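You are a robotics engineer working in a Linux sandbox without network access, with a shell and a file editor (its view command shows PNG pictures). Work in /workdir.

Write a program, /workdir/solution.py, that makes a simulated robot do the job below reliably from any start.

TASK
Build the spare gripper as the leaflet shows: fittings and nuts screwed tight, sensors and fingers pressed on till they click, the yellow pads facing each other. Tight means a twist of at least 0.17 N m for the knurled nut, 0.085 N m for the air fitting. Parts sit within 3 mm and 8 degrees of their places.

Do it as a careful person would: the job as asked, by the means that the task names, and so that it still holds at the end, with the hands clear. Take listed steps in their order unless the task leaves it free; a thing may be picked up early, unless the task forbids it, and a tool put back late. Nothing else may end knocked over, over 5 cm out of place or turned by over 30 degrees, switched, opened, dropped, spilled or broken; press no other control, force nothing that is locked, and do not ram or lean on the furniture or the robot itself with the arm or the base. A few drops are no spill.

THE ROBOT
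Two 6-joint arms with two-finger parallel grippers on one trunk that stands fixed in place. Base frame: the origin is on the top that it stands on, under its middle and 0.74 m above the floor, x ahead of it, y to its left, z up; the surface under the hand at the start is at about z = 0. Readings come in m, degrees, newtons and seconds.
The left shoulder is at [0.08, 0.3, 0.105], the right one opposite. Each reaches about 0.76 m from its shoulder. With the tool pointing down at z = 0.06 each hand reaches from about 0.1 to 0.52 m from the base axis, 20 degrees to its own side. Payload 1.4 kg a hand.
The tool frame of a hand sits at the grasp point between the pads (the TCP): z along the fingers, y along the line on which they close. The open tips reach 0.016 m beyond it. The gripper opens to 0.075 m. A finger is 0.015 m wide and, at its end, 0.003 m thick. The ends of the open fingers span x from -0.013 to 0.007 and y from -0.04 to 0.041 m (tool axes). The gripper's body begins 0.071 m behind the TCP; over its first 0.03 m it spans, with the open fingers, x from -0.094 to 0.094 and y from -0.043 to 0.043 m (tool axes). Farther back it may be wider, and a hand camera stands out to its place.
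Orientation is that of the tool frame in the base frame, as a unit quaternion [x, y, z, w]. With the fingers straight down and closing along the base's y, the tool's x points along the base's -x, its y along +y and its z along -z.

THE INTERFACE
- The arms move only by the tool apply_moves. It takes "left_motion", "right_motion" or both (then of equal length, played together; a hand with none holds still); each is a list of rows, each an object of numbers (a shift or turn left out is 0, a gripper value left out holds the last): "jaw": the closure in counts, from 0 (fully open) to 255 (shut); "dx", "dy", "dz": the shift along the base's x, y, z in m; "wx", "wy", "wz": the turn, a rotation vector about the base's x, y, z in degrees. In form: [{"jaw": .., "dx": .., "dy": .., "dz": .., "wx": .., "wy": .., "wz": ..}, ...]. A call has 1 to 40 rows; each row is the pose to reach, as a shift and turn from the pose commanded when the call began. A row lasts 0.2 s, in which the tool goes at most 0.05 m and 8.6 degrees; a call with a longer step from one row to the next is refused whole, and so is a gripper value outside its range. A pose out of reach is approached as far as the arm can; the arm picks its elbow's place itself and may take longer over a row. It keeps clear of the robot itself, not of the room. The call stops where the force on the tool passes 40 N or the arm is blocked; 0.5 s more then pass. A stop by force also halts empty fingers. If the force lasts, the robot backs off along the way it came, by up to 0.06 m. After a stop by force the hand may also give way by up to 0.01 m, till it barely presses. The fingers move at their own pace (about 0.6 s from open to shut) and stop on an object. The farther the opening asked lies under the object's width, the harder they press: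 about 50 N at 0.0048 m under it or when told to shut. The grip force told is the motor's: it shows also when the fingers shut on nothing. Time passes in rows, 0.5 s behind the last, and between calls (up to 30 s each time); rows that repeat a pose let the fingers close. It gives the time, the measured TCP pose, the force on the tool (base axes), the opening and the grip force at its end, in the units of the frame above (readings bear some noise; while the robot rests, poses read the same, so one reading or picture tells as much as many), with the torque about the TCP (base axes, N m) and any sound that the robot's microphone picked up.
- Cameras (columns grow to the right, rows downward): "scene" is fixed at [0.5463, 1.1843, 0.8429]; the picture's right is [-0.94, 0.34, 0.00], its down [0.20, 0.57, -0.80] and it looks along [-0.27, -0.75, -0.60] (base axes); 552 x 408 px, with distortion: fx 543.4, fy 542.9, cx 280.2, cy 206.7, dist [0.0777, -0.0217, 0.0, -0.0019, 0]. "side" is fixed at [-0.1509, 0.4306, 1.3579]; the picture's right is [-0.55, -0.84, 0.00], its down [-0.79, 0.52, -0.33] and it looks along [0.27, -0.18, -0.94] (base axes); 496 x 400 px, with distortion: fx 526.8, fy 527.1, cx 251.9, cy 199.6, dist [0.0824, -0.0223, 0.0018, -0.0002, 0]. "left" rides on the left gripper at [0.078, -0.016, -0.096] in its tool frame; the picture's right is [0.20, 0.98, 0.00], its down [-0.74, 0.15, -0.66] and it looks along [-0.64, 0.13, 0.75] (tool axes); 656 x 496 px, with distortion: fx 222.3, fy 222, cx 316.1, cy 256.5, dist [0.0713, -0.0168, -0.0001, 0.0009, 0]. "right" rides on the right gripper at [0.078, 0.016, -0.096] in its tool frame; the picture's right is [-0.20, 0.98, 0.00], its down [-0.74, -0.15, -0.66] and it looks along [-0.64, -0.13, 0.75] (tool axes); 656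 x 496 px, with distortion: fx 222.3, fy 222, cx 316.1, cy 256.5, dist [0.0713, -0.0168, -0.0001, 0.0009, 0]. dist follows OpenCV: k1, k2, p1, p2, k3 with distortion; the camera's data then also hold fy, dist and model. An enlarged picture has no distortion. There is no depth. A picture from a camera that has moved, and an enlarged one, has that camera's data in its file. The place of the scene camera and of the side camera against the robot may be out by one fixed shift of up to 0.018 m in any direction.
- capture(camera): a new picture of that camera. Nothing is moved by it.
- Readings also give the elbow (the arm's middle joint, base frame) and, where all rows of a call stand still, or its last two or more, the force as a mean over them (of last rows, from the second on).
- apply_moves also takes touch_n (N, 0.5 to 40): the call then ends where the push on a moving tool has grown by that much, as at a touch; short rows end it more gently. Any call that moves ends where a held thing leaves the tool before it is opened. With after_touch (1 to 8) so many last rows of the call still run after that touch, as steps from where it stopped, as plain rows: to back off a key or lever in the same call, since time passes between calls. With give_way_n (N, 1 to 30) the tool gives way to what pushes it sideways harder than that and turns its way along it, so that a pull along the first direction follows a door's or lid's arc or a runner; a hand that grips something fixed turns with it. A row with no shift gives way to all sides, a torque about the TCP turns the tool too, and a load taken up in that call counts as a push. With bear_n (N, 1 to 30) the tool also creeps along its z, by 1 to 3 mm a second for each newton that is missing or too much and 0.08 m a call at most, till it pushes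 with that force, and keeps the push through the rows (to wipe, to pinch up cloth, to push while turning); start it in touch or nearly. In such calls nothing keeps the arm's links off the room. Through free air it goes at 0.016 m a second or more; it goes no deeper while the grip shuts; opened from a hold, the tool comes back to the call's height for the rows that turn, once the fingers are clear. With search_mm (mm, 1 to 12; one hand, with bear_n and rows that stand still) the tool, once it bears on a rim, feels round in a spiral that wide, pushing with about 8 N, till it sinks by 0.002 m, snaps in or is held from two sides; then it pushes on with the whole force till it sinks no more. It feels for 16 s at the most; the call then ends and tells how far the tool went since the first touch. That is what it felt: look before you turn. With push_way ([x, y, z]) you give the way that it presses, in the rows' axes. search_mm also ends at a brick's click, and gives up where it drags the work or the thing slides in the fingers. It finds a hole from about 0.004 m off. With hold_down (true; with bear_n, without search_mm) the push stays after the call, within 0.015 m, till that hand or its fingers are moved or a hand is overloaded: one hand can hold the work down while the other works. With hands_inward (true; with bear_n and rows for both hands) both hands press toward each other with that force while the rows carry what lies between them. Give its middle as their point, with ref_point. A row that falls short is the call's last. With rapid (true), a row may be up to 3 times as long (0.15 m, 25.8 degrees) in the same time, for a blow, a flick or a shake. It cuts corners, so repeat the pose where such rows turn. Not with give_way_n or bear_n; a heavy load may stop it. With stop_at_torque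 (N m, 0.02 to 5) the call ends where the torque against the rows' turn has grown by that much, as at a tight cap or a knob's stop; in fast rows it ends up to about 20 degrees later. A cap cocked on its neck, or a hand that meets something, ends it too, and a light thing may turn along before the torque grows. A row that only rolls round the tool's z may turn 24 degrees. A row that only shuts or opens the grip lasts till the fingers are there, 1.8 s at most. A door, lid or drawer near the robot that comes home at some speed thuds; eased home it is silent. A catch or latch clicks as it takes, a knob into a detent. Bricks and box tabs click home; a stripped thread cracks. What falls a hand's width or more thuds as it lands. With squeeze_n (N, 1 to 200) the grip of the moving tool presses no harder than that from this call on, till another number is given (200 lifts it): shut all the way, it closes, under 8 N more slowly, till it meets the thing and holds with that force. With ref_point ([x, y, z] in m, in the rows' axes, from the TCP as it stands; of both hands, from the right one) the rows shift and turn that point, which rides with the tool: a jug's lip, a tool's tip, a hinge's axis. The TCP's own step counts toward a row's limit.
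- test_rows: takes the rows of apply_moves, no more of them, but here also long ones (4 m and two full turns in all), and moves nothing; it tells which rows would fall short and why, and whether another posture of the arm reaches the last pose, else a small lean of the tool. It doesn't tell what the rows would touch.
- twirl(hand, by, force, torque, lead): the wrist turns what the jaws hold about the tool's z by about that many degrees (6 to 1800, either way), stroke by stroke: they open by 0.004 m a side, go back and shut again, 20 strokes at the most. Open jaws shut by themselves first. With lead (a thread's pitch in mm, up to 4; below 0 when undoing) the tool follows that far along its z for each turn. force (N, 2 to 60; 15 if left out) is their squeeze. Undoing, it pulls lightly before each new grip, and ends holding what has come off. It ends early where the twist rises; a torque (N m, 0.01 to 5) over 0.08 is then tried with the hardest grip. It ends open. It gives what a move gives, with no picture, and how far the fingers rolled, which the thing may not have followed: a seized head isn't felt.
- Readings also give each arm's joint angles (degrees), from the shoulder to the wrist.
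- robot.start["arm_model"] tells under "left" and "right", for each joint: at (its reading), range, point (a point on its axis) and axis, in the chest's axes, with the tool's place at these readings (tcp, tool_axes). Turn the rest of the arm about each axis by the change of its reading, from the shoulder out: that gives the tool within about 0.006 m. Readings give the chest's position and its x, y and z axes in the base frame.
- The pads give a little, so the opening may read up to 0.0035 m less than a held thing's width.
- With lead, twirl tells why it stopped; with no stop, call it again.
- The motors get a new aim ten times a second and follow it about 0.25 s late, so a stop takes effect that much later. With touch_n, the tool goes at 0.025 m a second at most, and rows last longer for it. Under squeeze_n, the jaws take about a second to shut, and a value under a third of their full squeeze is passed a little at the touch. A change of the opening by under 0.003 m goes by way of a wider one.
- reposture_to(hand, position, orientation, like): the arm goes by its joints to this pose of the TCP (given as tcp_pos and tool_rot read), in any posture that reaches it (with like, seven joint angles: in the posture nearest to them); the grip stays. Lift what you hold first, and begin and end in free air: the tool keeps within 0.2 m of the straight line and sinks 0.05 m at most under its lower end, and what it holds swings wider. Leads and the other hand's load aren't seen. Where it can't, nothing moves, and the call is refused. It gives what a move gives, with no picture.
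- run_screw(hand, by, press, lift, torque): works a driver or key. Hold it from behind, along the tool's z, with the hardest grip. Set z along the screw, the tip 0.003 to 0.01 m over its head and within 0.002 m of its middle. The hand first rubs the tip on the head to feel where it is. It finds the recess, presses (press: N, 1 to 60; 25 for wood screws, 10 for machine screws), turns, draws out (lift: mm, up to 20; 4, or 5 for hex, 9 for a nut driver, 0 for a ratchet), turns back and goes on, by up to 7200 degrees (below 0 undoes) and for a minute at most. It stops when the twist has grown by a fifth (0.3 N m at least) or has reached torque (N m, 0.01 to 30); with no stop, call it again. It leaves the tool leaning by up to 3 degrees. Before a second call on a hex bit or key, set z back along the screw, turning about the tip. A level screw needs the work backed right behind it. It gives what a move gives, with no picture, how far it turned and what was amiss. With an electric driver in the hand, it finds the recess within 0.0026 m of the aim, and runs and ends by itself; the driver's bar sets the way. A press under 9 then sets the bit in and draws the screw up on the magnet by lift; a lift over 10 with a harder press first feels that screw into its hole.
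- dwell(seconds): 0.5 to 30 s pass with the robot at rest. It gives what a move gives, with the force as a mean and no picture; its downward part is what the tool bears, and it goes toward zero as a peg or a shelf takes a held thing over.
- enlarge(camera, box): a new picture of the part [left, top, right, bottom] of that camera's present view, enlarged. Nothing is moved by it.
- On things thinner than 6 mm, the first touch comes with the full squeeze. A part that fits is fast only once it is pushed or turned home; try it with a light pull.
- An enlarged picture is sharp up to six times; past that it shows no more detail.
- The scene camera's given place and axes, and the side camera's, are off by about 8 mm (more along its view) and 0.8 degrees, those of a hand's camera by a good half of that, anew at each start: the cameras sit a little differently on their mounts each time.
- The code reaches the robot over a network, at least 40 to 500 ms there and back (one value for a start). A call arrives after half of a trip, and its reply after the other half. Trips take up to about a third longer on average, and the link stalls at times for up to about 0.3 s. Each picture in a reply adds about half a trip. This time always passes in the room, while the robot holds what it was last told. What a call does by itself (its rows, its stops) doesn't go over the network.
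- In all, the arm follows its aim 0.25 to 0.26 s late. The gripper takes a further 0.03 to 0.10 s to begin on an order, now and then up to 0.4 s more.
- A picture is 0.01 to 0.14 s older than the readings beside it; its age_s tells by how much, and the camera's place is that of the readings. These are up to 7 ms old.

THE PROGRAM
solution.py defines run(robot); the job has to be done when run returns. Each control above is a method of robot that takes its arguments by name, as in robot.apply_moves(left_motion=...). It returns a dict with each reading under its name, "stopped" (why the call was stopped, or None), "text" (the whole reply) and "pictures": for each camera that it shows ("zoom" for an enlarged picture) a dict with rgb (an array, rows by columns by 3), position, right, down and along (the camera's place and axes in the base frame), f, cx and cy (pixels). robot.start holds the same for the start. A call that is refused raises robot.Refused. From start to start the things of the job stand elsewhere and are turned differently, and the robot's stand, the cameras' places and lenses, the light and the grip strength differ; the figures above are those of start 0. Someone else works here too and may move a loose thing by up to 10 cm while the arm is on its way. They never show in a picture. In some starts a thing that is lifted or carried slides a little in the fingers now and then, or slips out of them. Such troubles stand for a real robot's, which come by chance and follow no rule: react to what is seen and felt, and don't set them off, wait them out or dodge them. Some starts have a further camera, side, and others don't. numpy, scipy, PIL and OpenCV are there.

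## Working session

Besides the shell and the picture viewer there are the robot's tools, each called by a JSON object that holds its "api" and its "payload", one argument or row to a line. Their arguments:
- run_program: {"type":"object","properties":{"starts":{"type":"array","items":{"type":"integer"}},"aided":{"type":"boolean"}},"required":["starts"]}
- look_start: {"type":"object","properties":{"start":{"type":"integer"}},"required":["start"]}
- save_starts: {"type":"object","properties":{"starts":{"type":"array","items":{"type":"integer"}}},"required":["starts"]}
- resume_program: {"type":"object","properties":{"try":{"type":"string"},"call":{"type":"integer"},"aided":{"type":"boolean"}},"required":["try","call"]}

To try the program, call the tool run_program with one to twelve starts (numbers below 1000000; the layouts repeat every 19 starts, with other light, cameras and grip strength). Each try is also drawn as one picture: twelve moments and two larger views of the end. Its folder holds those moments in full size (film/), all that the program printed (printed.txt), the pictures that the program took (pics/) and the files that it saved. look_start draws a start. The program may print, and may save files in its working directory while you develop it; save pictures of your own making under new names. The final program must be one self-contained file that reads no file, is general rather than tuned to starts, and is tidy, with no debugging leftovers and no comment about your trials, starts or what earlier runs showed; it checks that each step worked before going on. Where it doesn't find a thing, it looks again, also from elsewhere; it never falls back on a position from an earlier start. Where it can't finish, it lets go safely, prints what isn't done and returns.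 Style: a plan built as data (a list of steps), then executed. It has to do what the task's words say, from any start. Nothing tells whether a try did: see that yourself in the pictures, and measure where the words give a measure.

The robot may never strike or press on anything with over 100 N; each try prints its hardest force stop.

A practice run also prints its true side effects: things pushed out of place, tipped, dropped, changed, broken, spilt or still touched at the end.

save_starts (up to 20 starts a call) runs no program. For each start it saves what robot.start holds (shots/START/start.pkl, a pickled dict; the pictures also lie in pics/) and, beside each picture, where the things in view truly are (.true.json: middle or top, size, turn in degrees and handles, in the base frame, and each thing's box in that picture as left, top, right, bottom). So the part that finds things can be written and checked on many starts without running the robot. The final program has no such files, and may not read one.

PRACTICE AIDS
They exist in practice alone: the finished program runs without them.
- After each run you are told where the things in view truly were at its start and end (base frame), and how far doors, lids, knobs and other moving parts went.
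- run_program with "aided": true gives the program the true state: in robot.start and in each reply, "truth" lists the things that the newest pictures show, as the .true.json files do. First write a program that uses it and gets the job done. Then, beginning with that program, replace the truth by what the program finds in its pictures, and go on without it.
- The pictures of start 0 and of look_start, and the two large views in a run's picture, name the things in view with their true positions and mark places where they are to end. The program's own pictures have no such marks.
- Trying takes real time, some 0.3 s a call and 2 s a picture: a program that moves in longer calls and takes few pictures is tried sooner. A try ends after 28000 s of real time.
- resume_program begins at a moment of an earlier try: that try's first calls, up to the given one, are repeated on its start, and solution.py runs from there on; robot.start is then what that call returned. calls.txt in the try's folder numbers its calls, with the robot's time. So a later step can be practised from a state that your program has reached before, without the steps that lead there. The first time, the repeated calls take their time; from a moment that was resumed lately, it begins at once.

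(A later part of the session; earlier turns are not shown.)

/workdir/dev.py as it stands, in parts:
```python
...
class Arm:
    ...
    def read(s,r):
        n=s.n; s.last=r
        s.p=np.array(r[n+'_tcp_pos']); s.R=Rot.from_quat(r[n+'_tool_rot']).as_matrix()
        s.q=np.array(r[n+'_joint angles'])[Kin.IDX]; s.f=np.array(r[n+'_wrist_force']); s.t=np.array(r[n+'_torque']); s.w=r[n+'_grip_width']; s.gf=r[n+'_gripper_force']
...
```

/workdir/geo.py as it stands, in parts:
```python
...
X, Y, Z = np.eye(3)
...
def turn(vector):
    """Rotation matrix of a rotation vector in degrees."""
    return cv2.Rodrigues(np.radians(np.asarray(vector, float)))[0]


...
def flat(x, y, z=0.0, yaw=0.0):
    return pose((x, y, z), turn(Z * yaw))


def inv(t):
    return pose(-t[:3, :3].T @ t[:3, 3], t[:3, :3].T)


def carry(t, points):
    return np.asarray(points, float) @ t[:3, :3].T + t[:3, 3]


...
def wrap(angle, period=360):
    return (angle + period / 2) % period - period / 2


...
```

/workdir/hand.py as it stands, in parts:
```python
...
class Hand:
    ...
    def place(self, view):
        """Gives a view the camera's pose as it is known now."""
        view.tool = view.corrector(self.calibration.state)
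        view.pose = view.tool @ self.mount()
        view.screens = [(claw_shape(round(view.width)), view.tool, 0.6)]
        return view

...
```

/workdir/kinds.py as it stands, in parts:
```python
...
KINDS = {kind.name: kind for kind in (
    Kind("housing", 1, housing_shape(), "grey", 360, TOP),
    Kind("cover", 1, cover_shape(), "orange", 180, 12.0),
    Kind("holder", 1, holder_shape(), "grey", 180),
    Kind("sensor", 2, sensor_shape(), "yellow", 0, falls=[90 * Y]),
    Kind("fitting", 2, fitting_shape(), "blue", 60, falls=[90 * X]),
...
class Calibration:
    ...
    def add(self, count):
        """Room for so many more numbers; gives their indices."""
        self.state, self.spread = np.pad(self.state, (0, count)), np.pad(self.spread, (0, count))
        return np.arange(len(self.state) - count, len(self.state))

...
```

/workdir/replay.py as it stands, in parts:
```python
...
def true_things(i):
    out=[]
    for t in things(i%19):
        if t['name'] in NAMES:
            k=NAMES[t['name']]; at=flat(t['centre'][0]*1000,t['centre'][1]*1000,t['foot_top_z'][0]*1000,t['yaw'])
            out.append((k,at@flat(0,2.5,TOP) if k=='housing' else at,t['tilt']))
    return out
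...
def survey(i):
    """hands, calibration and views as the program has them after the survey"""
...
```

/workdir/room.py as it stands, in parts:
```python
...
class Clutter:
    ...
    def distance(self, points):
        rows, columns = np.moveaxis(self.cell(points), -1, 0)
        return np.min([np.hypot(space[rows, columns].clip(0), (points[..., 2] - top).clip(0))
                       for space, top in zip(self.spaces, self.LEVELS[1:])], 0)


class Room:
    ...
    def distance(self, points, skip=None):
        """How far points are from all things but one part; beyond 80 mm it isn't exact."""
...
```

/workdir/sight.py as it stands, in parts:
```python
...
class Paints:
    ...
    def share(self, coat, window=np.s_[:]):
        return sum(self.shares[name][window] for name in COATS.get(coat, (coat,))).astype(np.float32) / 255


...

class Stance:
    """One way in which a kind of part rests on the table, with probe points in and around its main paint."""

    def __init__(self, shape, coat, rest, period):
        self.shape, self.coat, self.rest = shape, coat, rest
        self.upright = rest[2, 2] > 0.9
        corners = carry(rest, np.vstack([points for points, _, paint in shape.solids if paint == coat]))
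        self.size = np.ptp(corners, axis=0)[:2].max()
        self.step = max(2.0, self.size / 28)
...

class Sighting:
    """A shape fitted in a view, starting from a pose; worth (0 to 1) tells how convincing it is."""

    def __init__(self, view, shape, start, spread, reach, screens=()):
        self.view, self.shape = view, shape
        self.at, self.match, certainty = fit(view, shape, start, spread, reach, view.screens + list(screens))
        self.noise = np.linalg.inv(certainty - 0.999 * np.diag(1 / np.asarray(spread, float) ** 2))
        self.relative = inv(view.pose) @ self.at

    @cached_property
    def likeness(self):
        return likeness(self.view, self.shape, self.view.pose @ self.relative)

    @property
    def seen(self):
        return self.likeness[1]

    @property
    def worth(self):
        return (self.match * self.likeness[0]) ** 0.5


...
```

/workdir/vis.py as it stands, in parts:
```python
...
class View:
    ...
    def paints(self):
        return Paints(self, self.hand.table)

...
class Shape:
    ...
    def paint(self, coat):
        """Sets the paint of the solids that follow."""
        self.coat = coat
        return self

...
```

```bash
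cd /workdir && cat route.py work.py
```

```text
from room import *

LEANS = np.array([0, 7, -7, 15, -15, 25, -25, 35, -35, 45, -45, 90, -90])
RELAY = 25.0  # the cost of setting a part down on the way


class Grip:
    """How a kind of part is held: the point between the pads, its width there and the yaws that suit it."""

    def __init__(self, point, width, yaws=range(0, 360, 15), alike=True):
        self.point, self.width, self.alike, self.opening = point, width, alike, min(width + 16, OPEN)
        self.tools = np.array([[upright(point, yaw, lean) @ pose(-10 * Z) for yaw in yaws] for lean in LEANS])

    def merged(self, costs):
        """Costs by hand, lean and yaw, without the yaw where the part is alike at all of them."""
        return costs.min(-1, keepdims=True) if self.alike else costs


GRIPS = {"fitting": Grip((0, 0, 19), 18), "pinion": Grip((0, 0, 20), 13.8), "dowel": Grip((0, 0, 24), 10),
         "nut": Grip((0, 0, 14), 24), "sensor": Grip((0, 0, 28), 16), "cover": Grip((0, 0, 7), 56, (0, 180)),
         "rack": Grip((-26, 0, 30), 9, (0, 90, 180, 270), alike=False),
         "finger": Grip((0, 7.85, 30), 21.5, (0, 180), alike=False)}


def grasp_costs(room, kind, at, rise, opening, skip=None, leans=90):
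    """By hand, lean and yaw: how awkward it is to hold a part at a pose and to lift it straight up by rise."""
    tools = at @ GRIPS[kind.name].tools
    costs = np.full((2,) + tools.shape[:2], np.inf)
    for hand, cost in zip(room.hands, costs):
        margin = np.minimum(hand.margin(tools), hand.margin(pose(Z * rise) @ tools))
        slant = np.degrees(np.arccos(-tools[..., 2, 2].clip(-1, 1)))
        fair = (margin > 0.5) & (slant < 50) & (np.abs(LEANS)[:, None] <= leans) & (np.abs(tools[..., 2, 1]) < 0.3)
        if fair.any():
            clear, height = room.clearance(hand, tools[fair], opening, skip)
            cost[fair] = (0.25 * slant[fair] + 0.3 * (10 - margin[fair]).clip(0) + 0.06 * (14 - clear).clip(0) ** 2
                          + 0.01 * np.abs(hand.chain.posture(tools[fair])[0][:, 5]) + 20 * np.abs(tools[fair][:, 2, 1])
                          + np.where(clear < 0, 40, 0) + np.where((clear < -12) | (height < 0.5), np.inf, 0))
    return costs


def site_costs(room, step):
    """The same for a part on its way into the assembly; a screw wants room to be turned clockwise."""
    kind = KINDS[step.kind]
    costs = grasp_costs(room, kind, room.housing.at @ step.site, step.entry + 4, GRIPS[kind.name].width + 9,
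                        leans=0 if step.thread else 25)
    if step.thread:
        free = np.cumprod([np.roll(costs < 40, i, -1) for i in range(1, 9)], 0).sum(0)
        costs = costs + 1.5 * (8 - free) + np.where(free < 2, 30, 0)
    return costs


def free_rests(room, part):
    """Poses in which the part could be set down: open spots for either hand and for both, at several turns."""
    spots = np.mgrid[130:400:15, -360:361:15, 10:11].reshape(3, -1).T.astype(float)
    space = room.distance(spots, part) - part.kind.reach
    merit = np.minimum(space, 55) - 0.05 * np.abs(spots[:, 0] - 250) - 100 * (space < 6)
    chosen = []
    for lane in (-220, -60, 60, 220):
        best = np.argmax(merit - 0.12 * np.abs(spots[:, 1] - lane))
        chosen += [spots[best]] * int(space[best] > 6)
        merit[np.linalg.norm(spots - spots[best], axis=1) < 60] -= 30
    stances = [part.kind.stances[0]] + ([] if part.stance.upright else
                                        [s for s in part.kind.stances if abs(s.rest[2, 2]) < 0.5])
    return [(flat(x, y, 0, yaw) @ pose(-carry(stance.rest, part.kind.middle) * (1, 1, 0)) @ stance.rest, stance)
            for x, y, _ in chosen for stance in stances
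            for yaw in range(0, part.kind.period or 360, 45) if not (yaw and stance.upright and part.kind.period < 90)]


Route = namedtuple("Route", "cost hand grasp goal stance")


def plan_route(room, part, step):
    """The next carry that brings a part nearer to its site.

    It gives the hand, the tool's pose on the part, and the part's goal: on the table in a stance, else in the housing.
    """
    grip = GRIPS[part.kind.name]
    here = grasp_costs(room, part.kind, part.at, 10, grip.opening, part)
    for hand, cost in zip(room.hands, here):
        cost += 0.5 * np.minimum(np.linalg.norm((part.at @ grip.tools)[..., :3, :3] - hand.tool[:3, :3], axis=(-2, -1)), 1)
    ends = [(step.site, None, site_costs(room, step))]
    onward = np.array([0.0])
    if (grip.merged(here) + grip.merged(ends[0][2])).min() > RELAY:
        ends += [(at, stance, grasp_costs(room, part.kind, at, 10, grip.opening, part)) for at, stance in free_rests(room, part)]
        onward = np.r_[0, np.full(len(ends) - 1, np.inf)]
    costs = np.array([grip.merged(cost) for _, _, cost in ends])
    for _ in range(3):
        held = (costs + onward[:, None, None, None]).min(0)
        onward[1:] = RELAY + (costs[1:] + held).min((1, 2, 3))
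    totals = costs + onward[:, None, None, None] + grip.merged(here)
    end, side, lean, yaw = np.unravel_index(totals.argmin(), totals.shape)
    goal, stance, there = ends[end]
    first, last = (here[side, lean].argmin(), there[side, lean].argmin()) if grip.alike else (yaw, yaw)
    grasp = grip.tools[lean, first]
    return Route(totals.min(), room.hands[side], grasp, goal @ grip.tools[lean, last] @ inv(grasp), stance)
from plan import *

RESTING = (4, 4, 1.5, 0.5, 0.5, 10)  # how far a resting part's pose may be off, in mm and degrees


class Lost(Trouble):
    """A part isn't where it was."""

    def __init__(self, part):
        super().__init__(f"the {part.kind.name} isn't where it was")
        self.part = part


class Hold:
    """A part in a hand, with its pose in the tool's frame."""

    def __init__(self, hand, part, at):
        self.hand, self.part, self.grip = hand, part, GRIPS[part.kind.name]
        self.grasp = inv(hand.tool) @ at
        self.grasp[1, 3] -= carry(self.grasp, self.grip.point)[1]
        up = hand.tool[2, :3]
        self.prior, self.doubt = self.grasp, np.diag([0.3, 0.3, 0.3, 0.8, 1.0, 1.5]) ** 2
        self.doubt[:3, :3] += 2.0 ** 2 * np.outer(np.cross(Y, up), np.cross(Y, up)) + 0.5 ** 2 * np.outer(up, up)

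    @property
    def at(self):
        return self.hand.tool @ self.grasp

    @property
    def load(self):
        points = np.r_[self.part.shape.corners()[::2], self.part.shape.points[::12]]
        return np.c_[carry(self.grasp, points), np.zeros(len(points))]

    def tool_for(self, at):
        return at @ inv(self.grasp)

    def look(self):
        self.measure(self.hand.look(carry(self.at, self.part.kind.middle), 2.2 * self.part.kind.reach), 6)

    def measure(self, view, span=3):
        """Finds the part between the fingers; what the pick told about it counts unless the part has slid since."""
        kind = self.part.kind
        sighting = seek(view, kind.shape, view.tool @ self.grasp, (2, 2, 2, 3, 3, 8), span)
        note("held", view, kind.shape, sighting.at, sighting.match)
        seen, axes = inv(view.tool) @ sighting.at, np.kron(np.eye(2), view.tool[:3, :3].T)
        ray = seen[:3, 3] - self.hand.mount()[:3, 3]
        noise = 9 * axes @ sighting.noise @ axes.T + np.diag([0.1, 0.1, 0.1, 0.3, 0.3, 0.3]) ** 2
        noise[:3, :3] += np.outer(ray, ray) * (0.2 / kind.reach) ** 2
        news = gap(seen @ kind.spin(seen, self.prior), self.prior)
        surprise = news @ np.linalg.solve(self.doubt + noise, news)
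        if sighting.match > 0.35:
            slid = np.diag([4, 0.3, 4, 1, 8, 2]) ** 2
            doubt = self.doubt + slid * (surprise > 30)
            self.grasp = nudge(self.prior, doubt @ np.linalg.solve(doubt + noise, news))
        say("held", round(sighting.match, 2), "news", news, "surprise", round(surprise, 1), "taken", gap(self.grasp, self.prior))


class Builder:
    """Carries out the steps of the plan."""

    def __init__(self, room):
        self.room, self.mounted = room, []

    def see(self, hand, part, span=14):
        """Looks at a resting part from close by and corrects its pose."""
        view = hand.look(part.middle, 1.6 * part.kind.reach + 3 * span)
        screens = [(other.shape, other.at, 0.5) for other in self.room.parts
                   if other is not part and np.linalg.norm(other.middle - part.middle) < other.kind.reach + 60]
        spins = (-20, 0, 20) if part.kind.period == 60 and part.stance.upright else (0,)
        sighting = seek(view, part.shape, part.at, RESTING, span, screens, spins)
        note("see", view, part.shape, sighting.at, sighting.match)
        say("see", part.kind.name, gap(sighting.at, part.at), round(sighting.match, 2), round(sighting.worth, 2))
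        if sighting.worth < 0.42:
            raise Lost(part)
        self.room.calibration.loosen(part.slot, (4, 4, 20))
        part.learn(sighting, np.inf)

    def see_housing(self, hand, guess, point, size, span, screens=()):
        """The housing's pose as this hand's camera sees it now, and the view."""
        housing = self.room.housing
        view = hand.look(point, size)
        sighting = seek(view, housing.shape, guess, (3, 3, 3, 1, 1, 3), span, screens)
        note("housing", view, housing.shape, sighting.at, sighting.match)
        say("housing", gap(sighting.at, guess), round(sighting.match, 2))
        if sighting.match < 0.35:
            raise Lost(housing)
        self.room.calibration.loosen(housing.slot, (1.5, 1.5, 2))
        housing.learn(sighting, np.inf)
        return view.pose @ sighting.relative, view

    def pick(self, part, step):
        """Takes up a part; gives the hold and the route that it was taken for."""
        route, grip = plan_route(self.room, part, step), GRIPS[part.kind.name]
        for _ in range(4):
            if np.isinf(route.cost):
                raise Trouble(f"no way to bring the {part.kind.name} to its place")
            hand = route.hand
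            self.room.park(self.room.hands[self.room.hands[0] is hand])
            self.room.travel(hand, hand.lifted(part.at @ route.grasp, 45), grip.opening)
            before = part.at @ route.grasp
            self.see(hand, part)
            route = plan_route(self.room, part, step)
            if route.hand is hand and np.abs(gap(part.at @ route.grasp, before)).max() < 16:
                break
        say("route", hand.side, round(route.cost, 1), "lean", round(np.degrees(np.arccos(-route.grasp[2, 2]))), route.stance and route.goal[:3, 3])
        hand.line(pose(Z * 28) @ part.at @ route.grasp if hand.margin(pose(Z * 28) @ part.at @ route.grasp) > 0
                  else hand.lifted(part.at @ route.grasp, 28))
        hand.settle(hand.lifted(part.at @ route.grasp, 28), 2.0, 2)
        hand.line(part.at @ route.grasp, pace=12)
        self.see(hand, part, 5)
        error = hand.settle(part.at @ route.grasp, 1.2)
        say("at grasp", error)
        hold = Hold(hand, part, part.at)
        hand.grip(0)
        state(hand, "gripped")
        if abs(hand.width - grip.width) > 5:
            hand.grip(grip.opening)
            raise Lost(part)
        hand.holding = hand.width
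        self.room.parts.remove(part)
        hand.shift(Z * 10, pace=8)
        hand.line(hand.lifted(hand.tool, 22))
        hold.look()
        return hold, route

    def set_down(self, hold, route):
        hand, part = hold.hand, hold.part
        goal = hold.tool_for(route.goal)
        self.room.travel(hand, hand.lifted(goal, 25), load=hold.load)
        hold.look()
        goal = hold.tool_for(route.goal)
        hand.line(pose(Z * 5) @ goal)
        hand.settle(pose(Z * 4) @ goal, 2.0, 2, tilt=1.0)
        hand.shift(-Z * 9, pace=3, rest=1)
        say("set down", gap(hold.at, route.goal))
        part.put(hold.at, route.stance, (3, 3, 10))
        self.room.parts.append(part)
        self.let_go(hand, hold.grip.opening)

    def let_go(self, hand, opening):
        hand.line(hand.tool)
        hand.grip(opening)
        hand.shift(Z * 12, pace=8)
        hand.line(hand.lifted(hand.tool, 30))

    def align(self, hold, housing, site, size=110, span=3):
        """Sees the held part and the housing in one picture; gives the housing's pose."""
        middle = carry(housing, 0.7 * site[:3, 3] * (1, 1, 0))
        housing, view = self.see_housing(hold.hand, housing, middle, size, span, [(hold.part.shape, hold.at, 1.5)])
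        hold.measure(view)
        return housing

    def insert(self, hold, step, site):
        """Lowers a part into its site till it sits, or till its thread or catch begins; gives the housing's pose."""
        hand, room = hold.hand, self.room
        housing, rest = room.housing.at, step.thread[0] if step.thread else 4.0 * step.click

        def above(height, aside=(0, 0)):
            return hold.tool_for(housing @ pose((*aside, height)) @ site)

        room.travel(hand, hand.lifted(above(step.entry), 22), load=hold.load)
        housing = self.align(hold, room.housing.at, site, 170, 12)
        hand.line(hand.lifted(above(step.entry), 9))
        level, point = step.entry, carry(hold.grasp, np.zeros(3))
        tilt = 0.5 if hold.part.kind.reach < 30 else 0.8 if hold.part.kind.reach < 60 else 1.3
        for attempt in range(12):
            hand.line(above(level + 3), pace=5)
            hand.settle(above(level + 3), 1.0, 3, point, tilt)
            housing = self.align(hold, housing, site, 110 + 70 * (tilt > 1))
            aside = 0.35 * attempt ** 0.5 * np.array([np.cos(2.4 * attempt), np.sin(2.4 * attempt)]) * (attempt > 1)
            error = hand.settle(hand.dipped(above(level, aside), -2), 0.6, 6, point, tilt)
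            hand.dip(9 - error[2])
            landed = gap(inv(housing) @ hold.at, site)
            if rest + 1.5 < landed[2] < level - 2:
                hand.line(above(rest - 5), pace=3, rest=1)
            offset = gap(inv(housing) @ hold.at, site)
            say("try", attempt, "settled", error, "landed", landed, "end", offset, "f", hand.force, extra(hand.reply))
            if offset[2] < rest + 1.8:
                after = self.align(hold, housing, site, 110 + 70 * (tilt > 1))
                say("IN", step.kind, attempt, gap(inv(after) @ hold.at, site))
                return after
            level = offset[2]
        raise Trouble(f"the {step.name} doesn't go in")

    def press(self, hold, step, site, housing):
        hand = hold.hand
        for force in (12, 20, 30):
            hand.play([hand.aim] * 8, bear_n=force, push_way=[0, 0, -1])
            say("press", force, gap(inv(housing) @ hold.at, site), hand.force, extra(hand.reply))
            if "click" in hand.reply["text"]:
                return
        raise Trouble(f"the {step.name} didn't click")

    def screw(self, hold, step, site, housing):
        """Turns a part in, stroke by stroke, till the twist has risen."""
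        hand, (length, twist) = hold.hand, step.thread
        opening, turned = hold.grip.width + 9, 0
        for stroke in range(40):
            back, forth = self.stroke_room(hand, opening, hold.at[:3, 3])
            if stroke:
                hand.grip(opening)
                housing, _ = self.see_housing(hand, housing, carry(housing, 0.7 * site[:3, 3] * (1, 1, 0)), 110, 4,
                                              [(hold.part.shape, hold.at, 1.5)])
                back = min(back, 180) // 60 * 60 or back
                height = (inv(housing) @ hold.at)[2, 3]
                part = housing @ flat(*site[:2, 3], height, yaw_of(inv(housing) @ hold.at) + back)
                self.spin(hand, hold.at[:3, 3], back, 15)
                hand.settle(hold.tool_for(part), 0.8, 3)
                hand.grip(0)
                forth += back
            forth = min(forth, 180)
            self.spin(hand, hold.at[:3, 3], -forth, 12, sink=1.5 + forth / 360 * 1.3, stop_at_torque=twist * 1.4)
            turned += forth
            say("stroke", stroke, back, forth, turned, gap(inv(housing) @ hold.at, site), hand.force, hand.torque, hand.width, extra(hand.reply))
            if hand.reply["stopped"]:
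                return
        raise Trouble(f"the {step.name} didn't get tight")

    def stroke_room(self, hand, opening, centre):
        """How far the hand can turn about an upright axis: against the clock and with it."""
        turns = np.arange(-180, 181, 5)
        tools = np.array([flat(*centre, angle) @ pose(-centre) @ hand.tool for angle in turns])
        free = (hand.margin(tools) > 1) & (self.room.clearance(hand, tools, opening)[0] > 1.5)
        return [5 * int(np.cumprod(way).sum()) for way in (free[37:], free[35::-1])]

    @staticmethod
    def spin(hand, centre, by, pace, sink=0.0, **options):
        count, start = int(abs(by) / pace + 0.999) or 1, hand.tool
        trim = gap(hand.aim, hand.read) * (1, 1, 0, 1, 1, 0) * 0.5
        tools = [flat(*centre - Z * sink * share, by * share) @ pose(-centre) @ start for share in np.arange(1, count + 1) / count]
        hand.play([nudge(hand.reading(tool), trim) for tool in tools + tools[-1:]], rapid=True, **options)

    def mount(self, step):
        room = self.room
        part = min((p for p in room.parts if p.kind.name == step.kind), key=lambda p: plan_route(room, p, step).cost)
        for _ in range(5):
            hold, route = self.pick(part, step)
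            if route.stance is None:
                break
            self.set_down(hold, route)
        housing = self.insert(hold, step, route.goal)
        if step.thread:
            self.screw(hold, step, route.goal, housing)
        if step.click:
            self.press(hold, step, route.goal, housing)
        at = inv(housing) @ hold.at
        self.let_go(hold.hand, hold.grip.width + 9)
        room.housing.shape.join(part.shape, step.site @ flat(0, 0, 0, yaw_of(inv(step.site) @ at) * (part.kind.period == 60)))
        self.see_housing(hold.hand, housing, housing[:3, 3], 190, 8)
```

```bash
cd /workdir && cat debug.py x3.py x4.py mk.py lg.sh show.py replay.py t10.py; ls runs | tail -30
```

```text
import pickle, sys, time, copy, os
np.set_printoptions(precision=2,suppress=True,linewidth=200)
class Counted:
    def __init__(s,robot): s.__dict__.update(robot=robot,n=0,start=robot.start,Refused=robot.Refused,t=0,truth=robot.start.get('truth'),truths=[robot.start.get('truth') or []])
    def __getattr__(s,name):
        f=getattr(s.robot,name)
        def call(**kw):
            try: r=f(**kw)
            finally: s.n+=1
            s.t=r.get('time_s',s.t)
            if r.get('truth'): s.truth=r['truth']; s.truths.append(r['truth'])
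            return r
        return call
ROBOT=None; NOTE=[0]
def say(*a): print(f'[{ROBOT.n} {ROBOT.t:.0f}s]',*a,file=open('log.txt','a'),flush=True)
def note(tag,view,shape=None,at=None,match=None,**kw):
    if ROBOT is None: return
    NOTE[0]+=1; name=f'n{ROBOT.n:04d}_{tag}'
    kind=[k for k,v in SHAPES.items() if v is shape]
    d=dict(pose=view.pose,focal=view.focal,centre=view.centre,dist=view.dist,png=cv2.imencode('.jpg',view.rgb,[1,93])[1],kind=kind[0] if kind else None,sh=None if kind or shape is None else shape.__dict__,at=at,match=match,tool=getattr(view,'tool',None),width=getattr(view,'width',None),side=getattr(getattr(view,'hand',None),'side',None),**kw)
    pickle.dump(d,open(name+'.pkl','wb'))
def extra(reply):
    keys=('time_s','left_','right_','chest'); return ' | '.join(l for l in reply['text'].split('\n') if not l.startswith(keys) and 'joints allow' not in l)
def state(h,tag=''):
    say(tag,'p',h.tool[:3,3],'lag',gap(h.read,h.aim)[:3].round(1),'f',h.force,'tq',h.torque,f'w {h.width:.1f} g {h.squeeze:.0f}',extra(h.reply))
NAMES={'gripper housing':'housing','pinion':'pinion','gripper cover':'cover','toothed jaw':'rack','dowel pin':'dowel','gripper finger':'finger','knurled nut':'nut','air fitting':'fitting','jaw sensor':'sensor','pin holder':'holder'}
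def true_things(truth=None):
    out={}
    for t in truth or ROBOT.truth:
        if t['name'] in NAMES:
            k=NAMES[t['name']]; at=flat(t['centre'][0]*1000,t['centre'][1]*1000,t['foot_top_z'][0]*1000,t['yaw'])
            out.setdefault(k,[]).append(at@flat(0,2.5,TOP) if k=='housing' else at)
    return out
class Pk(pickle.Pickler):
    def persistent_id(s,o):
        if isinstance(o,Counted): return ('robot',)
        if isinstance(o,type) and globals().get(o.__name__) is o and o.__module__ in ('<run_path>','__main__'): return ('cls',o.__name__)
        if isinstance(o,Kind): return ('kind',o.name)
        if isinstance(o,Stance): return next(('stance',k.name,i) for k in KINDS.values() for i,st in enumerate(k.stances) if st is o)
        if isinstance(o,Shape):
            for k,v in SHAPES.items():
                if v is o: return ('shape',k)
        if type(o).__name__=='function' and '<locals>' in o.__qualname__: return ('none',)
class Up(pickle.Unpickler):
    def persistent_load(s,p): return ROBOT if p[0]=='robot' else globals()[p[1]] if p[0]=='cls' else SHAPES[p[1]] if p[0]=='shape' else KINDS[p[1]] if p[0]=='kind' else KINDS[p[1]].stances[p[2]] if p[0]=='stance' else None
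def checkpoint(obj,tag):
    Pk(open(f'ck_{tag}.pk','wb')).dump((ROBOT.n,obj)); say('CHECKPOINT',tag)
def restore(path):
    ROBOT.n,obj=Up(open('/workdir/runs/'+path,'rb')).load(); return obj
def begin(robot):
    global ROBOT
    ROBOT=Counted(robot); return ROBOT

def all_true():
    out=[]
    for T in ROBOT.truths[::-1]:
        for t in T:
            if t['name'] in NAMES and not any(o['name']==t['name'] and np.linalg.norm(np.subtract(o['centre'],t['centre']))<.01 for o in out): out.append(t)
    return out
def truth_report(kind):
    T=ROBOT.truth; H=[t for t in T if t['name']=='gripper housing']
    if not H: return
    P=lambda t:flat(t['centre'][0]*1000,t['centre'][1]*1000,t['foot_top_z'][0]*1000,t['yaw']); Hh=P(H[0])@flat(0,2.5,TOP)
    for t in T:
        r=inv(Hh)@P(t)
        if NAMES.get(t['name'])==kind and np.abs(r[:2,3]).max()<90: say('TRUE',kind,r[:3,3],'yaw',round(yaw_of(r)),'tilt',t['tilt'],'housing',H[0]['centre'],H[0]['yaw'])
import traceback
SURVEY=[(360,290,235,0,20),(340,130,235,-25,20),(180,130,185,-100,13),(215,170,175,-40,7),(350,300,190,65,22),(225,330,130,100,15),(235,300,165,0,5)]
def true_setup(robot):
    room=Room(robot); views=[]; cal=room.calibration
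    for h in room.hands:
        for i,(x,y,z,b,l) in enumerate(SURVEY):
            h.swing([upright((x,y*h.sign,z),b*h.sign,l)],opening=OPEN)
            if i==0: h.find_camera()
            views.append(h.look())
        h.table=table_colour(views[-7:])
    for t in all_true():
        kind=KINDS[NAMES[t['name']]]; p=Part(kind,cal); st=kind.stances[t['tilt']>45]
        at=flat(t['centre'][0]*1000,t['centre'][1]*1000,0,t['yaw'])@flat(0,2.5*(kind.name=='housing'))@st.rest
        p.put(at,st,(3,3,3) if st.upright else (3,3,100)); room.parts.append(p)
    for name in('cover','holder','sensor','nut','fitting','housing'):
        for p in room.parts:
            if p.kind.name==name and p.stance.upright:
                for v in views:
                    v.hand.place(v)
                    if v.inside(v.project(p.middle),10) and 60<v.focal[0]/v.scale(p.middle)<450:
                        s=seek(v,p.shape,p.at,(6,6,3,1,1,5),25)
                        if s.worth>.55: p.learn(s)
    for v in views: v.hand.place(v)
    room.clutter=Clutter(views,room.parts); room.housing=next(p for p in room.parts if p.kind.name=='housing'); room.housing.shape=housing_shape()
    say(len(room.parts),'parts',[cal.state[h.share] for h in room.hands])
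    return room
def steps(B,which):
    for i in which:
        step=PLAN[i]; checkpoint(B,str(i)); say('=====',step.name,f'cpu {time.process_time():.0f}')
        try: B.mount(step); truth_report(step.kind)
        except Exception as e:
            say('FAILED',traceback.format_exc()[-700:]); print('failed',step.name,e)
            for h in B.room.hands:
                if h.holding: h.look(h.tool[:3,3],100); truth_report(step.kind); return
    print('done')
def layout(robot):
    import json
    H=[t for t in all_true() if t['name']=='gripper housing'][0]['centre']
    return min(range(19),key=lambda i:np.abs(np.subtract(HOUSINGS[i],H)).sum())
HOUSINGS=[[0.363, 0.182, 0.03], [0.39, 0.03, 0.03], [0.276, 0.004, 0.03], [0.336, -0.096, 0.03], [0.294, -0.209, 0.03], [0.381, 0.201, 0.03], [0.361, -0.192, 0.03], [0.303, 0.172, 0.03], [0.177, -0.008, 0.03], [0.364, 0.103, 0.03], [0.25, 0.297, 0.03], [0.314, 0.106, 0.03], [0.352, 0.186, 0.03], [0.264, 0.083, 0.03], [0.287, 0.223, 0.03], [0.358, 0.004, 0.03], [0.332, 0.068, 0.03], [0.243, 0.215, 0.03], [0.367, 0.09, 0.03]]
def run(robot):
    robot=begin(robot); B=Builder(true_setup(robot)); steps(B,{8:[0,1],2:[2,3,4,12,13],3:[5,6,7,8],0:[10,11,7,8],14:[3,12,5,2],4:[7,9,10]}[layout(robot)])
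#!/usr/bin/env python3
import sys,re
mods=open('/workdir/modules.txt').read().split()
src=''
for f in mods+['debug.py']+sys.argv[1:]:
    t=open('/workdir/'+f).read(); t=re.sub(r'^from (%s) import \*\n'%'|'.join(m[:-3] for m in mods),'',t,flags=re.M); src+=t+'\n\n'
open('/workdir/solution.py','w').write(src); compile(src,'s','exec')
#!/bin/bash
# lg.sh RUN_startN [pattern]
grep -E "${2:-=====|try|IN |TRUE|stroke|press|FAILED|Trouble|Lost|Dropped|Error|route}" runs/$1/log.txt | sed -E 's/ +/ /g; s/\[ /[/g; s/ \]/]/g' | cut -c1-${3:-210}
#!/usr/bin/env python3
import sys; sys.path.insert(0,'/workdir')
from tools import *; from kinds import *
def loadn(f):
    d=pickle.load(open(f,'rb')); v=View.__new__(View); v.rgb=cv2.imdecode(d['png'],1); v.pose=d['pose']; v.focal=d['focal']; v.centre=d['centre']; v.dist=d['dist']; v._tones={}; v.d=d
    v.tool=d['tool']; v.width=d['width']; v.screens=[(claw_shape(d['width']),d['tool'],0.6)] if d['tool'] is not None else []; return v
if __name__=='__main__':
    cols=int(sys.argv[1]); sc=float(sys.argv[2]); ims=[]
    for f in sys.argv[3:]:
        v=loadn(f); d=v.d; more=[(SHAPES[k],a) for k,a in d.get('more',[])]; sh=SHAPES.get(d['kind'])
        if d.get('sh'): sh=Shape(); sh.__dict__=d['sh']
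        im=draw(v,[(sh,d['at'])] if sh and d['at'] is not None else [],v.screens+[(s,a,1.0) for s,a in more],gamma=0.6); im=draw(v,more,v.screens,im=im)
        if d['side']: im=flip(im)
        cv2.putText(im,f.split('/')[-1][1:-4]+(f" {d['match']:.2f}" if d['match'] else ''),(5,int(14/sc)),0,0.45/sc,(0,255,255),max(1,int(1/sc+.5))); ims.append(im)
    mont(ims,cols,scale=sc)
import pickle,glob,builtins
import numpy as np,cv2
np.set_printoptions(precision=2,suppress=True,linewidth=200)
builtins.note=lambda *a,**k:None
builtins.say=print
from hand import *
import vis; vis.Paints=Paints
from truth import things
from mont import mont
from tools import draw,flip
NAMES={'gripper housing':'housing','pinion':'pinion','gripper cover':'cover','toothed jaw':'rack','dowel pin':'dowel','gripper finger':'finger','knurled nut':'nut','air fitting':'fitting','jaw sensor':'sensor','pin holder':'holder'}
def true_things(i):
    out=[]
    for t in things(i%19):
        if t['name'] in NAMES:
            k=NAMES[t['name']]; at=flat(t['centre'][0]*1000,t['centre'][1]*1000,t['foot_top_z'][0]*1000,t['yaw'])
            out.append((k,at@flat(0,2.5,TOP) if k=='housing' else at,t['tilt']))
    return out
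def unpack(r): return {**r,'pictures':{k:{**p,'rgb':cv2.imdecode(p['png'],1)} for k,p in r['pictures'].items()}}
class Replay:
    def __init__(s,i):
        d=pickle.load(open(sorted(glob.glob(f'/workdir/runs/*_start{i}/survey.pkl'))[-1],'rb')); s.start=unpack(d['start']); s.log=d['log']; s.i=0
    def __getattr__(s,name):
        def call(**kw):
            n,k,r=s.log[s.i]; s.i+=1; assert n==name,(n,name); return unpack(r)
        return call
def survey(i):
    """hands, calibration and views as the program has them after the survey"""
    R=Replay(i); cal=Calibration(); hands={s:Hand(R,s,cal) for s in('left','right')}; views=[]
    for s,h in hands.items():
        for j in range(7):
            while R.log[R.i][0]=='apply_moves' and (j or R.log[R.i+1][0]=='apply_moves' and R.log[R.i+2][0]=='apply_moves'): h.take(R.apply_moves())
            if j==0:
                if R.log[R.i+1][0]=='apply_moves': h.take(R.apply_moves())
                h.aim=h.read; h.find_camera()
            views.append(h.look())
        h.table=table_colour(views[-7:])
    return hands,cal,views
from replay import *
import sys,time
AREA=(-40,640,-640,640)
for i in map(int,sys.argv[1:]):
    hands,cal,views=survey(i); T=true_things(i)
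    for h in hands.values():
        h.table=table_colour([v for v in views if v.hand is h])
    for v in views: v.hand.place(v); v.paints=Paints(v,v.hand.table)
    parts=[]; print('START',i)
    dist=lambda kind,m:min(np.linalg.norm(carry(a,kind.middle)[:2]-m[:2]) for k,a,_ in T if k==kind.name)
    for name in('cover','sensor','nut','fitting'):
        kind=KINDS[name]; t=time.time(); out=[]; n=0
        S=sorted((c for v in views for c in spot(kind,kind.stances[:1],[v.hand.place(v)],AREA,parts,3.0) if c.worth>.55),key=lambda c:-c.worth); mine=[]
        for c in S:
            s=c.sightings[0]; at=s.view.hand.place(s.view).pose@s.relative; d=dist(kind,at[:3,3])
            for p in sorted(mine,key=lambda p:np.linalg.norm(p.at[:2,3]-at[:2,3])):
                if s.view not in p.views and p.learn(s,20): p.views.append(s.view); out.append(f'{c.worth:.2f}+{mine.index(p)}'); break
            else:
                if len(mine)<kind.count and c.worth>.6: p=Part(kind,cal); p.put(at,c.stance); p.learn(s); p.views=[s.view]; mine.append(p); out.append(f'{c.worth:.2f}NEW(d{d:.0f})')
                else: out.append(f'{c.worth:.2f}x(d{d:.0f})')
        parts+=mine; print(f'{name:8s}{time.time()-t:4.1f}s',*out)
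    print('err',[int(dist(p.kind,p.at[:3,3])) for p in parts],flush=True)
    for v in views: v.hand.place(v)
    for kind in KINDS.values():
      for st in (kind.stances[:1],kind.stances[1:]):
        t=time.time(); C=spot(kind,st,views,AREA,[])
        print(f'{kind.name:8s}{time.time()-t:4.1f}s',*[f"[s{kind.stances.index(c.stance)} {c.worth:.2f} n{len(c.views)} d{dist(kind,c.middle):.0f}]" for c in C[:4]],end=' || ')
      print()
019_start1
019_start2
019_start3
019_start4
019_start5
019_start6
019_start7
019_start8
019_start9
020_start10
020_start11
020_start12
020_start13
020_start14
020_start15
020_start16
020_start17
020_start18
021_start1
021_start2
021_start3
022_start1
022_start2
023_start8
024_start0
024_start14
024_start2
024_start3
024_start4
024_start8
```

```bash
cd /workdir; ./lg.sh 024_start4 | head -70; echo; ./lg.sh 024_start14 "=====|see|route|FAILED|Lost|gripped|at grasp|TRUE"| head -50
```

```text
[38 46s] ===== cover cpu 9
[40 55s] route right 15.0 lean 7 None
[49 65s] FAILED insert
 room.travel(hand, hand.lifted(above(step.entry), 22), load=hold.load)
 raise Dropped(f"the part slipped out of the {self.side} hand")
<run_path>.Dropped: the part slipped out of the right hand
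[49 65s] ===== second knurled nut cpu 10
[51 69s] route right 0.2 lean 0 None
[68 84s] try 0 settled [0.37 0.16 -0.75 -0.01 -0.42 0.09] landed [-0.43 0.92 7.09 0.81 -0.82 -0.21] end [-0.43 0.92 7.09 0.81 -0.82 -0.21] f [-0.3 0. 0.5] 
[69 84s] IN nut 0 [-0.89 0.5 7.06 0.9 -0.56 -0.18]
[70 87s] stroke 0 115 130 130 [-1.59 -0.74 5.47 0.11 -2.4 -129.34] [0.1 -0.5 0.3] [0.02 -0.22 0.01] 22.0 
[78 99s] stroke 1 180 180 310 [0.84 3.02 4.57 0.9 1.58 -129.6] [2.3 -0.3 2.8] [0.01 0.27 0.04] 22.1 
[85 110s] stroke 2 180 180 490 [1.01 5.17 3.88 1.3 2.19 -129.72] [1.3 -1.6 3.5] [0.02 0. 0.08] 22.1 
[92 121s] stroke 3 180 180 670 [1.13 5.34 2.01 0.92 1.77 -129.71] [1.2 -2.1 2.7] [-0.06 0.32 0.01] 22.4 
[100 133s] stroke 4 180 180 850 [0.81 3.7 -2.06 0.61 1.29 -128.84] [1.4 -2.3 3.2] [0.17 0.02 0.02] 22.1 
[106 144s] stroke 5 180 180 1030 [0.64 4.24 -4.18 1.27 1.38 -128.64] [1.4 -2.5 4.] [0.02 0.11 0.07] 22.2 
[114 155s] stroke 6 180 180 1210 [0.47 5. -5.82 1.43 1.74 -128.46] [1. -3.4 3.7] [0.19 0.05 -0.02] 22.1 
[122 168s] stroke 7 180 180 1390 [0.72 6.13 -6.02 1.79 1.32 -128.11] [0.2 -2.6 3.] [0. -0.19 0.05] 22.4 
[130 180s] stroke 8 180 180 1570 [0.99 6.87 -7.51 1.5 1.71 -127.68] [0. -0.1 3.6] [-0.12 -0.04 0.03] 22.1 
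[137 191s] stroke 9 180 180 1750 [0.79 4.72 -12.17 0.68 1.51 -127.63] [0.6 -2.7 1.3] [0.04 -0.14 0.08] 22.4 
[144 202s] stroke 10 180 180 1930 [0.46 4.58 -13.81 1.05 0.99 -126.94] [0.1 -1.9 3.5] [-0.11 0.09 0.02] 22.4 
[150 214s] stroke 11 180 180 2110 [1.11 5.44 -14.45 2.14 1.8 -126.34] [0.1 -2.7 3.8] [0.06 -0.15 -0.04] 22.5 
[158 221s] stroke 12 5 5 2115 [-0.29 -1. -15.25 -0.22 -0.24 -125.63] [-2.1 -0.3 2.4] [-0.05 -0.01 0.04] 22.4 
[165 226s] stroke 13 0 0 2115 [-0.09 0.56 -16.38 0.25 0.16 -125.56] [0.7 -0.5 2.] [0.03 -0.05 -0.03] 22.700000000000003 
[170 231s] stroke 14 0 5 2120 [0.02 0.49 -16.5 0.65 0.11 -129.68] [-1.2 0.1 2.1] [0.04 -0.34 0.03] 22.0 
[178 237s] stroke 15 0 0 2120 [-0.11 -0.43 -17.88 0.09 0.01 -130.38] [1.1 -0.1 1.3] [-0.01 0.03 0.] 21.9 
[183 242s] stroke 16 0 0 2120 [-0.05 -0.25 -18.06 0.16 0.18 -130.36] [0.8 0. 1.] [0.01 0.14 -0.03] 22.0 
[188 246s] stroke 17 0 0 2120 [-0.28 -0.24 -17.91 0.17 0.21 -130.4] [-0.7 -0.9 2.] [0. 0.1 0.04] 22.2 
[193 250s] stroke 18 0 0 2120 [0.05 -0.42 -18.03 0.17 0.18 -130.34] [-0.1 0.3 2.8] [0. 0.29 0.04] 21.8 
[201 257s] stroke 19 0 0 2120 [-0.5 -1.24 -18.08 0.02 -0.17 -130.27] [2.6 -0.5 1.4] [-0.05 0.17 0.01] 22.0 
[209 263s] stroke 20 5 5 2125 [0.07 1.23 -19.53 -0.39 0.69 -125.39] [2.3 -1.6 2.8] [-0.01 0.02 0.48] 26.9 
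[211 264s] FAILED step); truth_report(step.kind)
 self.screw(hold, step, route.goal, housing)
 raise Lost(housing)
<run_path>.Lost: the housing isn't where it was
[211 264s] ===== first sensor cpu 19
[213 269s] route right 5.5 lean 0 None
[233 289s] try 0 settled [-0.35 -0.18 -0.75 -0.09 0.29 0.08] landed [-0.2 0.3 16.01 0.48 -1.04 -0.2] end [-0.2 0.3 16.01 0.48 -1.04 -0.2] f [0.2 -1.1 5.8] 
[245 298s] try 1 settled [0.48 0.22 -0.02 0.03 -0.01 0.06] landed [0.16 0.67 15.8 0.37 -0.68 -0.06] end [0.16 0.67 15.8 0.37 -0.68 -0.06] f [-0.5 0.2 6.7] 
[249 302s] try 2 settled [-0.41 0.11 -0.52 0.14 -0.26 0.18] landed [-0.31 -0.23 15.71 0.42 -0.93 -0.06] end [-0.31 -0.23 15.71 0.42 -0.93 -0.06] f [1.5 0.2 7.3] 
[258 310s] try 3 settled [0.31 -0.03 0.04 -0.01 0.08 0.06] landed [-0.6 1.29 8.45 0.8 -1.05 -0.08] end [-0.98 0.43 -0.85 0.39 -0.1 0.04] f [1.6 -0.7 1.1] 
[259 310s] IN sensor 3 [-0.67 0.74 -1.06 0.79 -0.8 0.03]
[260 313s] press 12 [-1.15 0.73 -2.5 0.73 -0.59 0.03] [3.3 -0.5 14.4] heard: snap
[261 315s] press 20 [-1.45 0.63 -2.39 0.32 0.37 0.03] [2.4 -0.3 18.8] 
[262 317s] press 30 [1.02 1.49 -4.35 0.49 -0.18 0.03] [2.5 -0.4 29.3] 
[262 317s] FAILED Traceback (most recent call last):
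 try: B.mount(step); truth_report(step.kind)
 self.press(hold, step, route.goal, housing)
 File "solution.py", line 1465, in press
 raise Trouble(f"the {step.name} didn't click")
<run_path>.Trouble: the first sensor didn't click
[263 317s] TRUE sensor [25.5 52.3 -18.] yaw -107 tilt 0 housing [0.293, -0.206, 0.03] 166.0

[38 50s] ===== first toothed jaw cpu 9
[40 58s] see rack [-0.34 -1.2 0.98 -0.11 -0.17 -0.41] 0.56 0.57
[40 58s] route left 0.6 lean 0 None
[44 62s] see rack [-0.33 0.17 1.04 -0.03 -0.13 -0.01] 0.51 0.5
[45 63s] at grasp [0.31 -0.36 0.05 -0.1 0.07 -0.15]
[46 64s] gripped p [147.84 161.02 39.95] lag [-0.5 -0.6 1.8] f [0. -0.4 1.2] tq [0.01 0.02 -0.03] w 8.4 g 59 
[69 86s] TRUE rack [-10.58 -16.68 -12.] yaw 1 tilt 0 housing [0.287, 0.223, 0.03] -96.0
[69 86s] ===== first finger cpu 12
[71 91s] see finger [-1.16 2.67 -2.11 -0.38 -0.43 -0.32] 0.81 0.49
[71 91s] route left 1.9 lean 0 None
[74 94s] see finger [-0.1 0.5 -0.76 -0.42 -0.39 0.06] 0.77 0.41
[74 94s] FAILED Traceback (most recent call last):
 hold, route = self.pick(part, step)
 self.see(hand, part, 5)
 File "solution.py", line 1347, in see
 raise Lost(part)
<run_path>.Lost: the finger isn't where it was
[74 94s] ===== first dowel pin cpu 12
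[76 100s] see dowel [0.68 0.1 -0.6 -0.11 -0.33 -0.42] 0.39 0.56
[76 100s] route left 6.5 lean 0 None
[79 103s] see dowel [-0.46 0.75 0.14 0.66 -0.09 0.23] 0.42 0.54
[80 104s] at grasp [-0.3 0.17 0.08 0.01 -0.05 -0.09]
[81 106s] gripped p [417.92 211.08 33.72] lag [0.8 -0.7 2.6] f [0.5 0.7 -0.9] tq [-0.01 0.03 0.01] w 8.7 g 59 
[104 131s] TRUE dowel [70.92 -17.17 -12.] yaw -150 tilt 0 housing [0.287, 0.223, 0.03] -96.0
[104 131s] ===== pinion cpu 16
[106 135s] see pinion [0.43 -0.5 2.84 0.65 -0.4 0.22] 0.62 0.65
[106 135s] route left 8.5 lean 0 None
[109 138s] see pinion [1.03 1.14 3.75 0.38 -1.02 -0.36] 0.66 0.53
[110 139s] at grasp [-0.39 -0.7 1.23 -0.15 -0.09 -0.05]
[111 140s] gripped p [408.1 -33.48 28.67] lag [0.1 0.9 -2.6] f [-0.1 0.7 0.] tq [-0.02 -0.01 -0.02] w 12.7 g 59 
[168 197s] TRUE pinion [-0.31 0.48 -12.] yaw -120 tilt 0 housing [0.287, 0.223, 0.03] -96.0
```

View /workdir/start0/pics/000_scene.png

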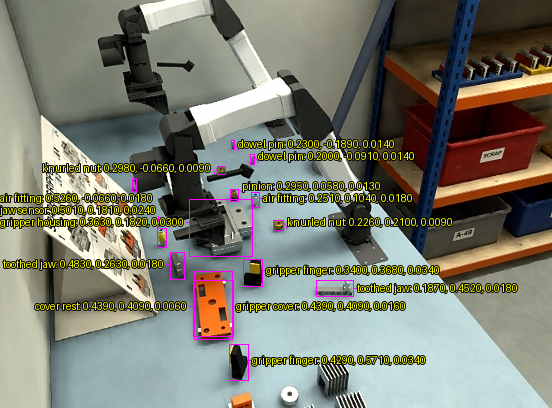

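```bash
cd /workdir && cp -r *.py old/ 2>/dev/null; python3 - <<'EOF'
import re
s=open('sight.py').read()
a=s.index('class Stance:'); b=s.index('class Sighting:')
new='''def overlay(views, coat, grid, size, levels):
    """The share of a paint in the views, as maps of some levels over the table; grid takes a map's cells to x and y."""
    totals = np.zeros((len(levels), size[1], size[0], 2), np.float32)
    columns, rows = (np.arange(count, dtype=np.float32) for count in size)
    for view in views:
        free = view.paints.free.astype(np.float32)
        key = cv2.merge([cv2.blur(view.paints.share(coat), (2, 2)) * free, free])
        camera = np.c_[np.r_[np.diag(view.focal), [[0, 0]]], np.r_[view.centre, 1]] @ inv(view.pose)[:3]
        for total, level in zip(totals, levels):
            warp = np.c_[camera[:, :2], camera[:, 3] + camera[:, 2] * level] @ grid
            depth = np.add.outer(rows * np.float32(warp[2, 1]), columns * np.float32(warp[2, 0])) + np.float32(warp[2, 2])
            weight = np.where((depth > 60) & (depth < 520), 250 / depth.clip(60), 0)
            total += cv2.warpPerspective(key, warp, size, flags=cv2.INTER_LINEAR | cv2.WARP_INVERSE_MAP) * weight[..., None]
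    return (totals[..., 0] + 0.03) / (totals[..., 1] + 0.1)


class Stance:
    """One way in which a kind of part rests on the table, with probe points in and around its main paint."""

    def __init__(self, shape, coat, rest, period):
        self.shape, self.coat, self.rest = shape, coat, rest
        self.upright = rest[2, 2] > 0.9
        corners = carry(rest, np.vstack([points for points, _, paint in shape.solids if paint == coat]))
        self.size = np.ptp(corners, axis=0)[:2].max()
        self.step = max(2.0, self.size / 28)
        self.yaws = np.arange(0, period, 6.0 if self.size > 100 else 10.0 if self.size > 50 else 15.0) if period else Z[:1]
        low, high, margin = corners.min(0), corners.max(0), max(1.5 * self.step, 3.5)
        count = int(np.clip((high - low)[2] / 5, 2, 6))
        self.levels = low[2] + (high - low)[2] * (np.arange(count) + 0.5) / count
        cloud = np.random.default_rng(0).uniform(low - 2 * margin, high + 2 * margin, (4000, 3))
        cloud[:, 2] = np.resize(self.levels, 4000)
        depth = shape.distance(carry(inv(rest), cloud), coat)
        count = 60 if self.size > 100 else 30 if self.size > 30 else 16
        inner, outer = cloud[depth < -0.5][:count], cloud[(depth > margin) & (depth < 2 * margin)][:count]
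        self.probes, self.weights = np.r_[inner, outer], np.repeat([1, -0.8], count) / count

    def sweep(self, views, area, most):
        """Likely poses in an area (x, x, y, y), by paint alone."""
        border = int(np.linalg.norm(self.probes[:, :2], axis=1).max() / self.step) + 1
        width, height = (int((area[i + 1] - area[i]) / self.step) + 1 for i in (0, 2))
        grid = np.array([[self.step, 0, area[0] - border * self.step], [0, self.step, area[2] - border * self.step], [0, 0, 1]])
        maps = dict(zip(self.levels, overlay(views, self.coat, grid, (width + 2 * border, height + 2 * border), self.levels)))
        scores = np.zeros((len(self.yaws), height, width), np.float32)
        for score, yaw in zip(scores, self.yaws):
            cells = (self.probes @ turn(Z * yaw).T / self.step).round().astype(int) + border
            for (x, y, _), level, weight in zip(cells, self.probes[:, 2], self.weights):
                cv2.scaleAdd(maps[level][y:y + height, x:x + width], weight, score, score)
        poses, near = [], int((0.5 * self.size + 5) / self.step)
        while len(poses) < most and scores.max() > 0.25:
            j, y, x = np.unravel_index(scores.argmax(), scores.shape)
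            poses.append(flat(area[0] + x * self.step, area[2] + y * self.step, 0, self.yaws[j]) @ self.rest)
            scores[np.abs(wrap(self.yaws - self.yaws[j])) < 60, max(y - near, 0):y + near, max(x - near, 0):x + near] = 0
        return poses


'''
open('sight.py','w').write(s[:a]+new+s[b:])
EOF
grep -n "anchor" *.py | grep -v "^solution\|^t[0-9]" | head; cat > t20.py <<'EOF'
from replay import *
import sys,time
AREA=(-40,640,-640,640)
for i in map(int,sys.argv[1:]):
    hands,cal,views=survey(i); T=true_things(i)
    print('START',i,views[0].rgb.shape)
    t=time.time()
    for v in views: v.hand.place(v); v.paints
    print('paints',time.time()-t)
    for kind in KINDS.values():
        t=time.time(); P=[st.sweep(views,AREA,12) for st in kind.stances]; t1=time.time()
        P=[kind.stances[0].sweep([v],AREA,12) for v in views]
        print(kind.name,f'{t1-t:.2f} {time.time()-t1:.2f}')
EOF
OMP_NUM_THREADS=1 python3 t20.py 3
```

```text
START 3 (502, 656, 3)
paints 1.032071828842163
housing 0.35 1.51
cover 0.13 0.74
holder 0.33 1.23
sensor 1.23 0.69
fitting 0.96 0.42
nut 1.50 0.51
pinion 1.33 0.88
finger 4.33 4.22
rack 1.54 2.96
dowel 0.79 0.39
```

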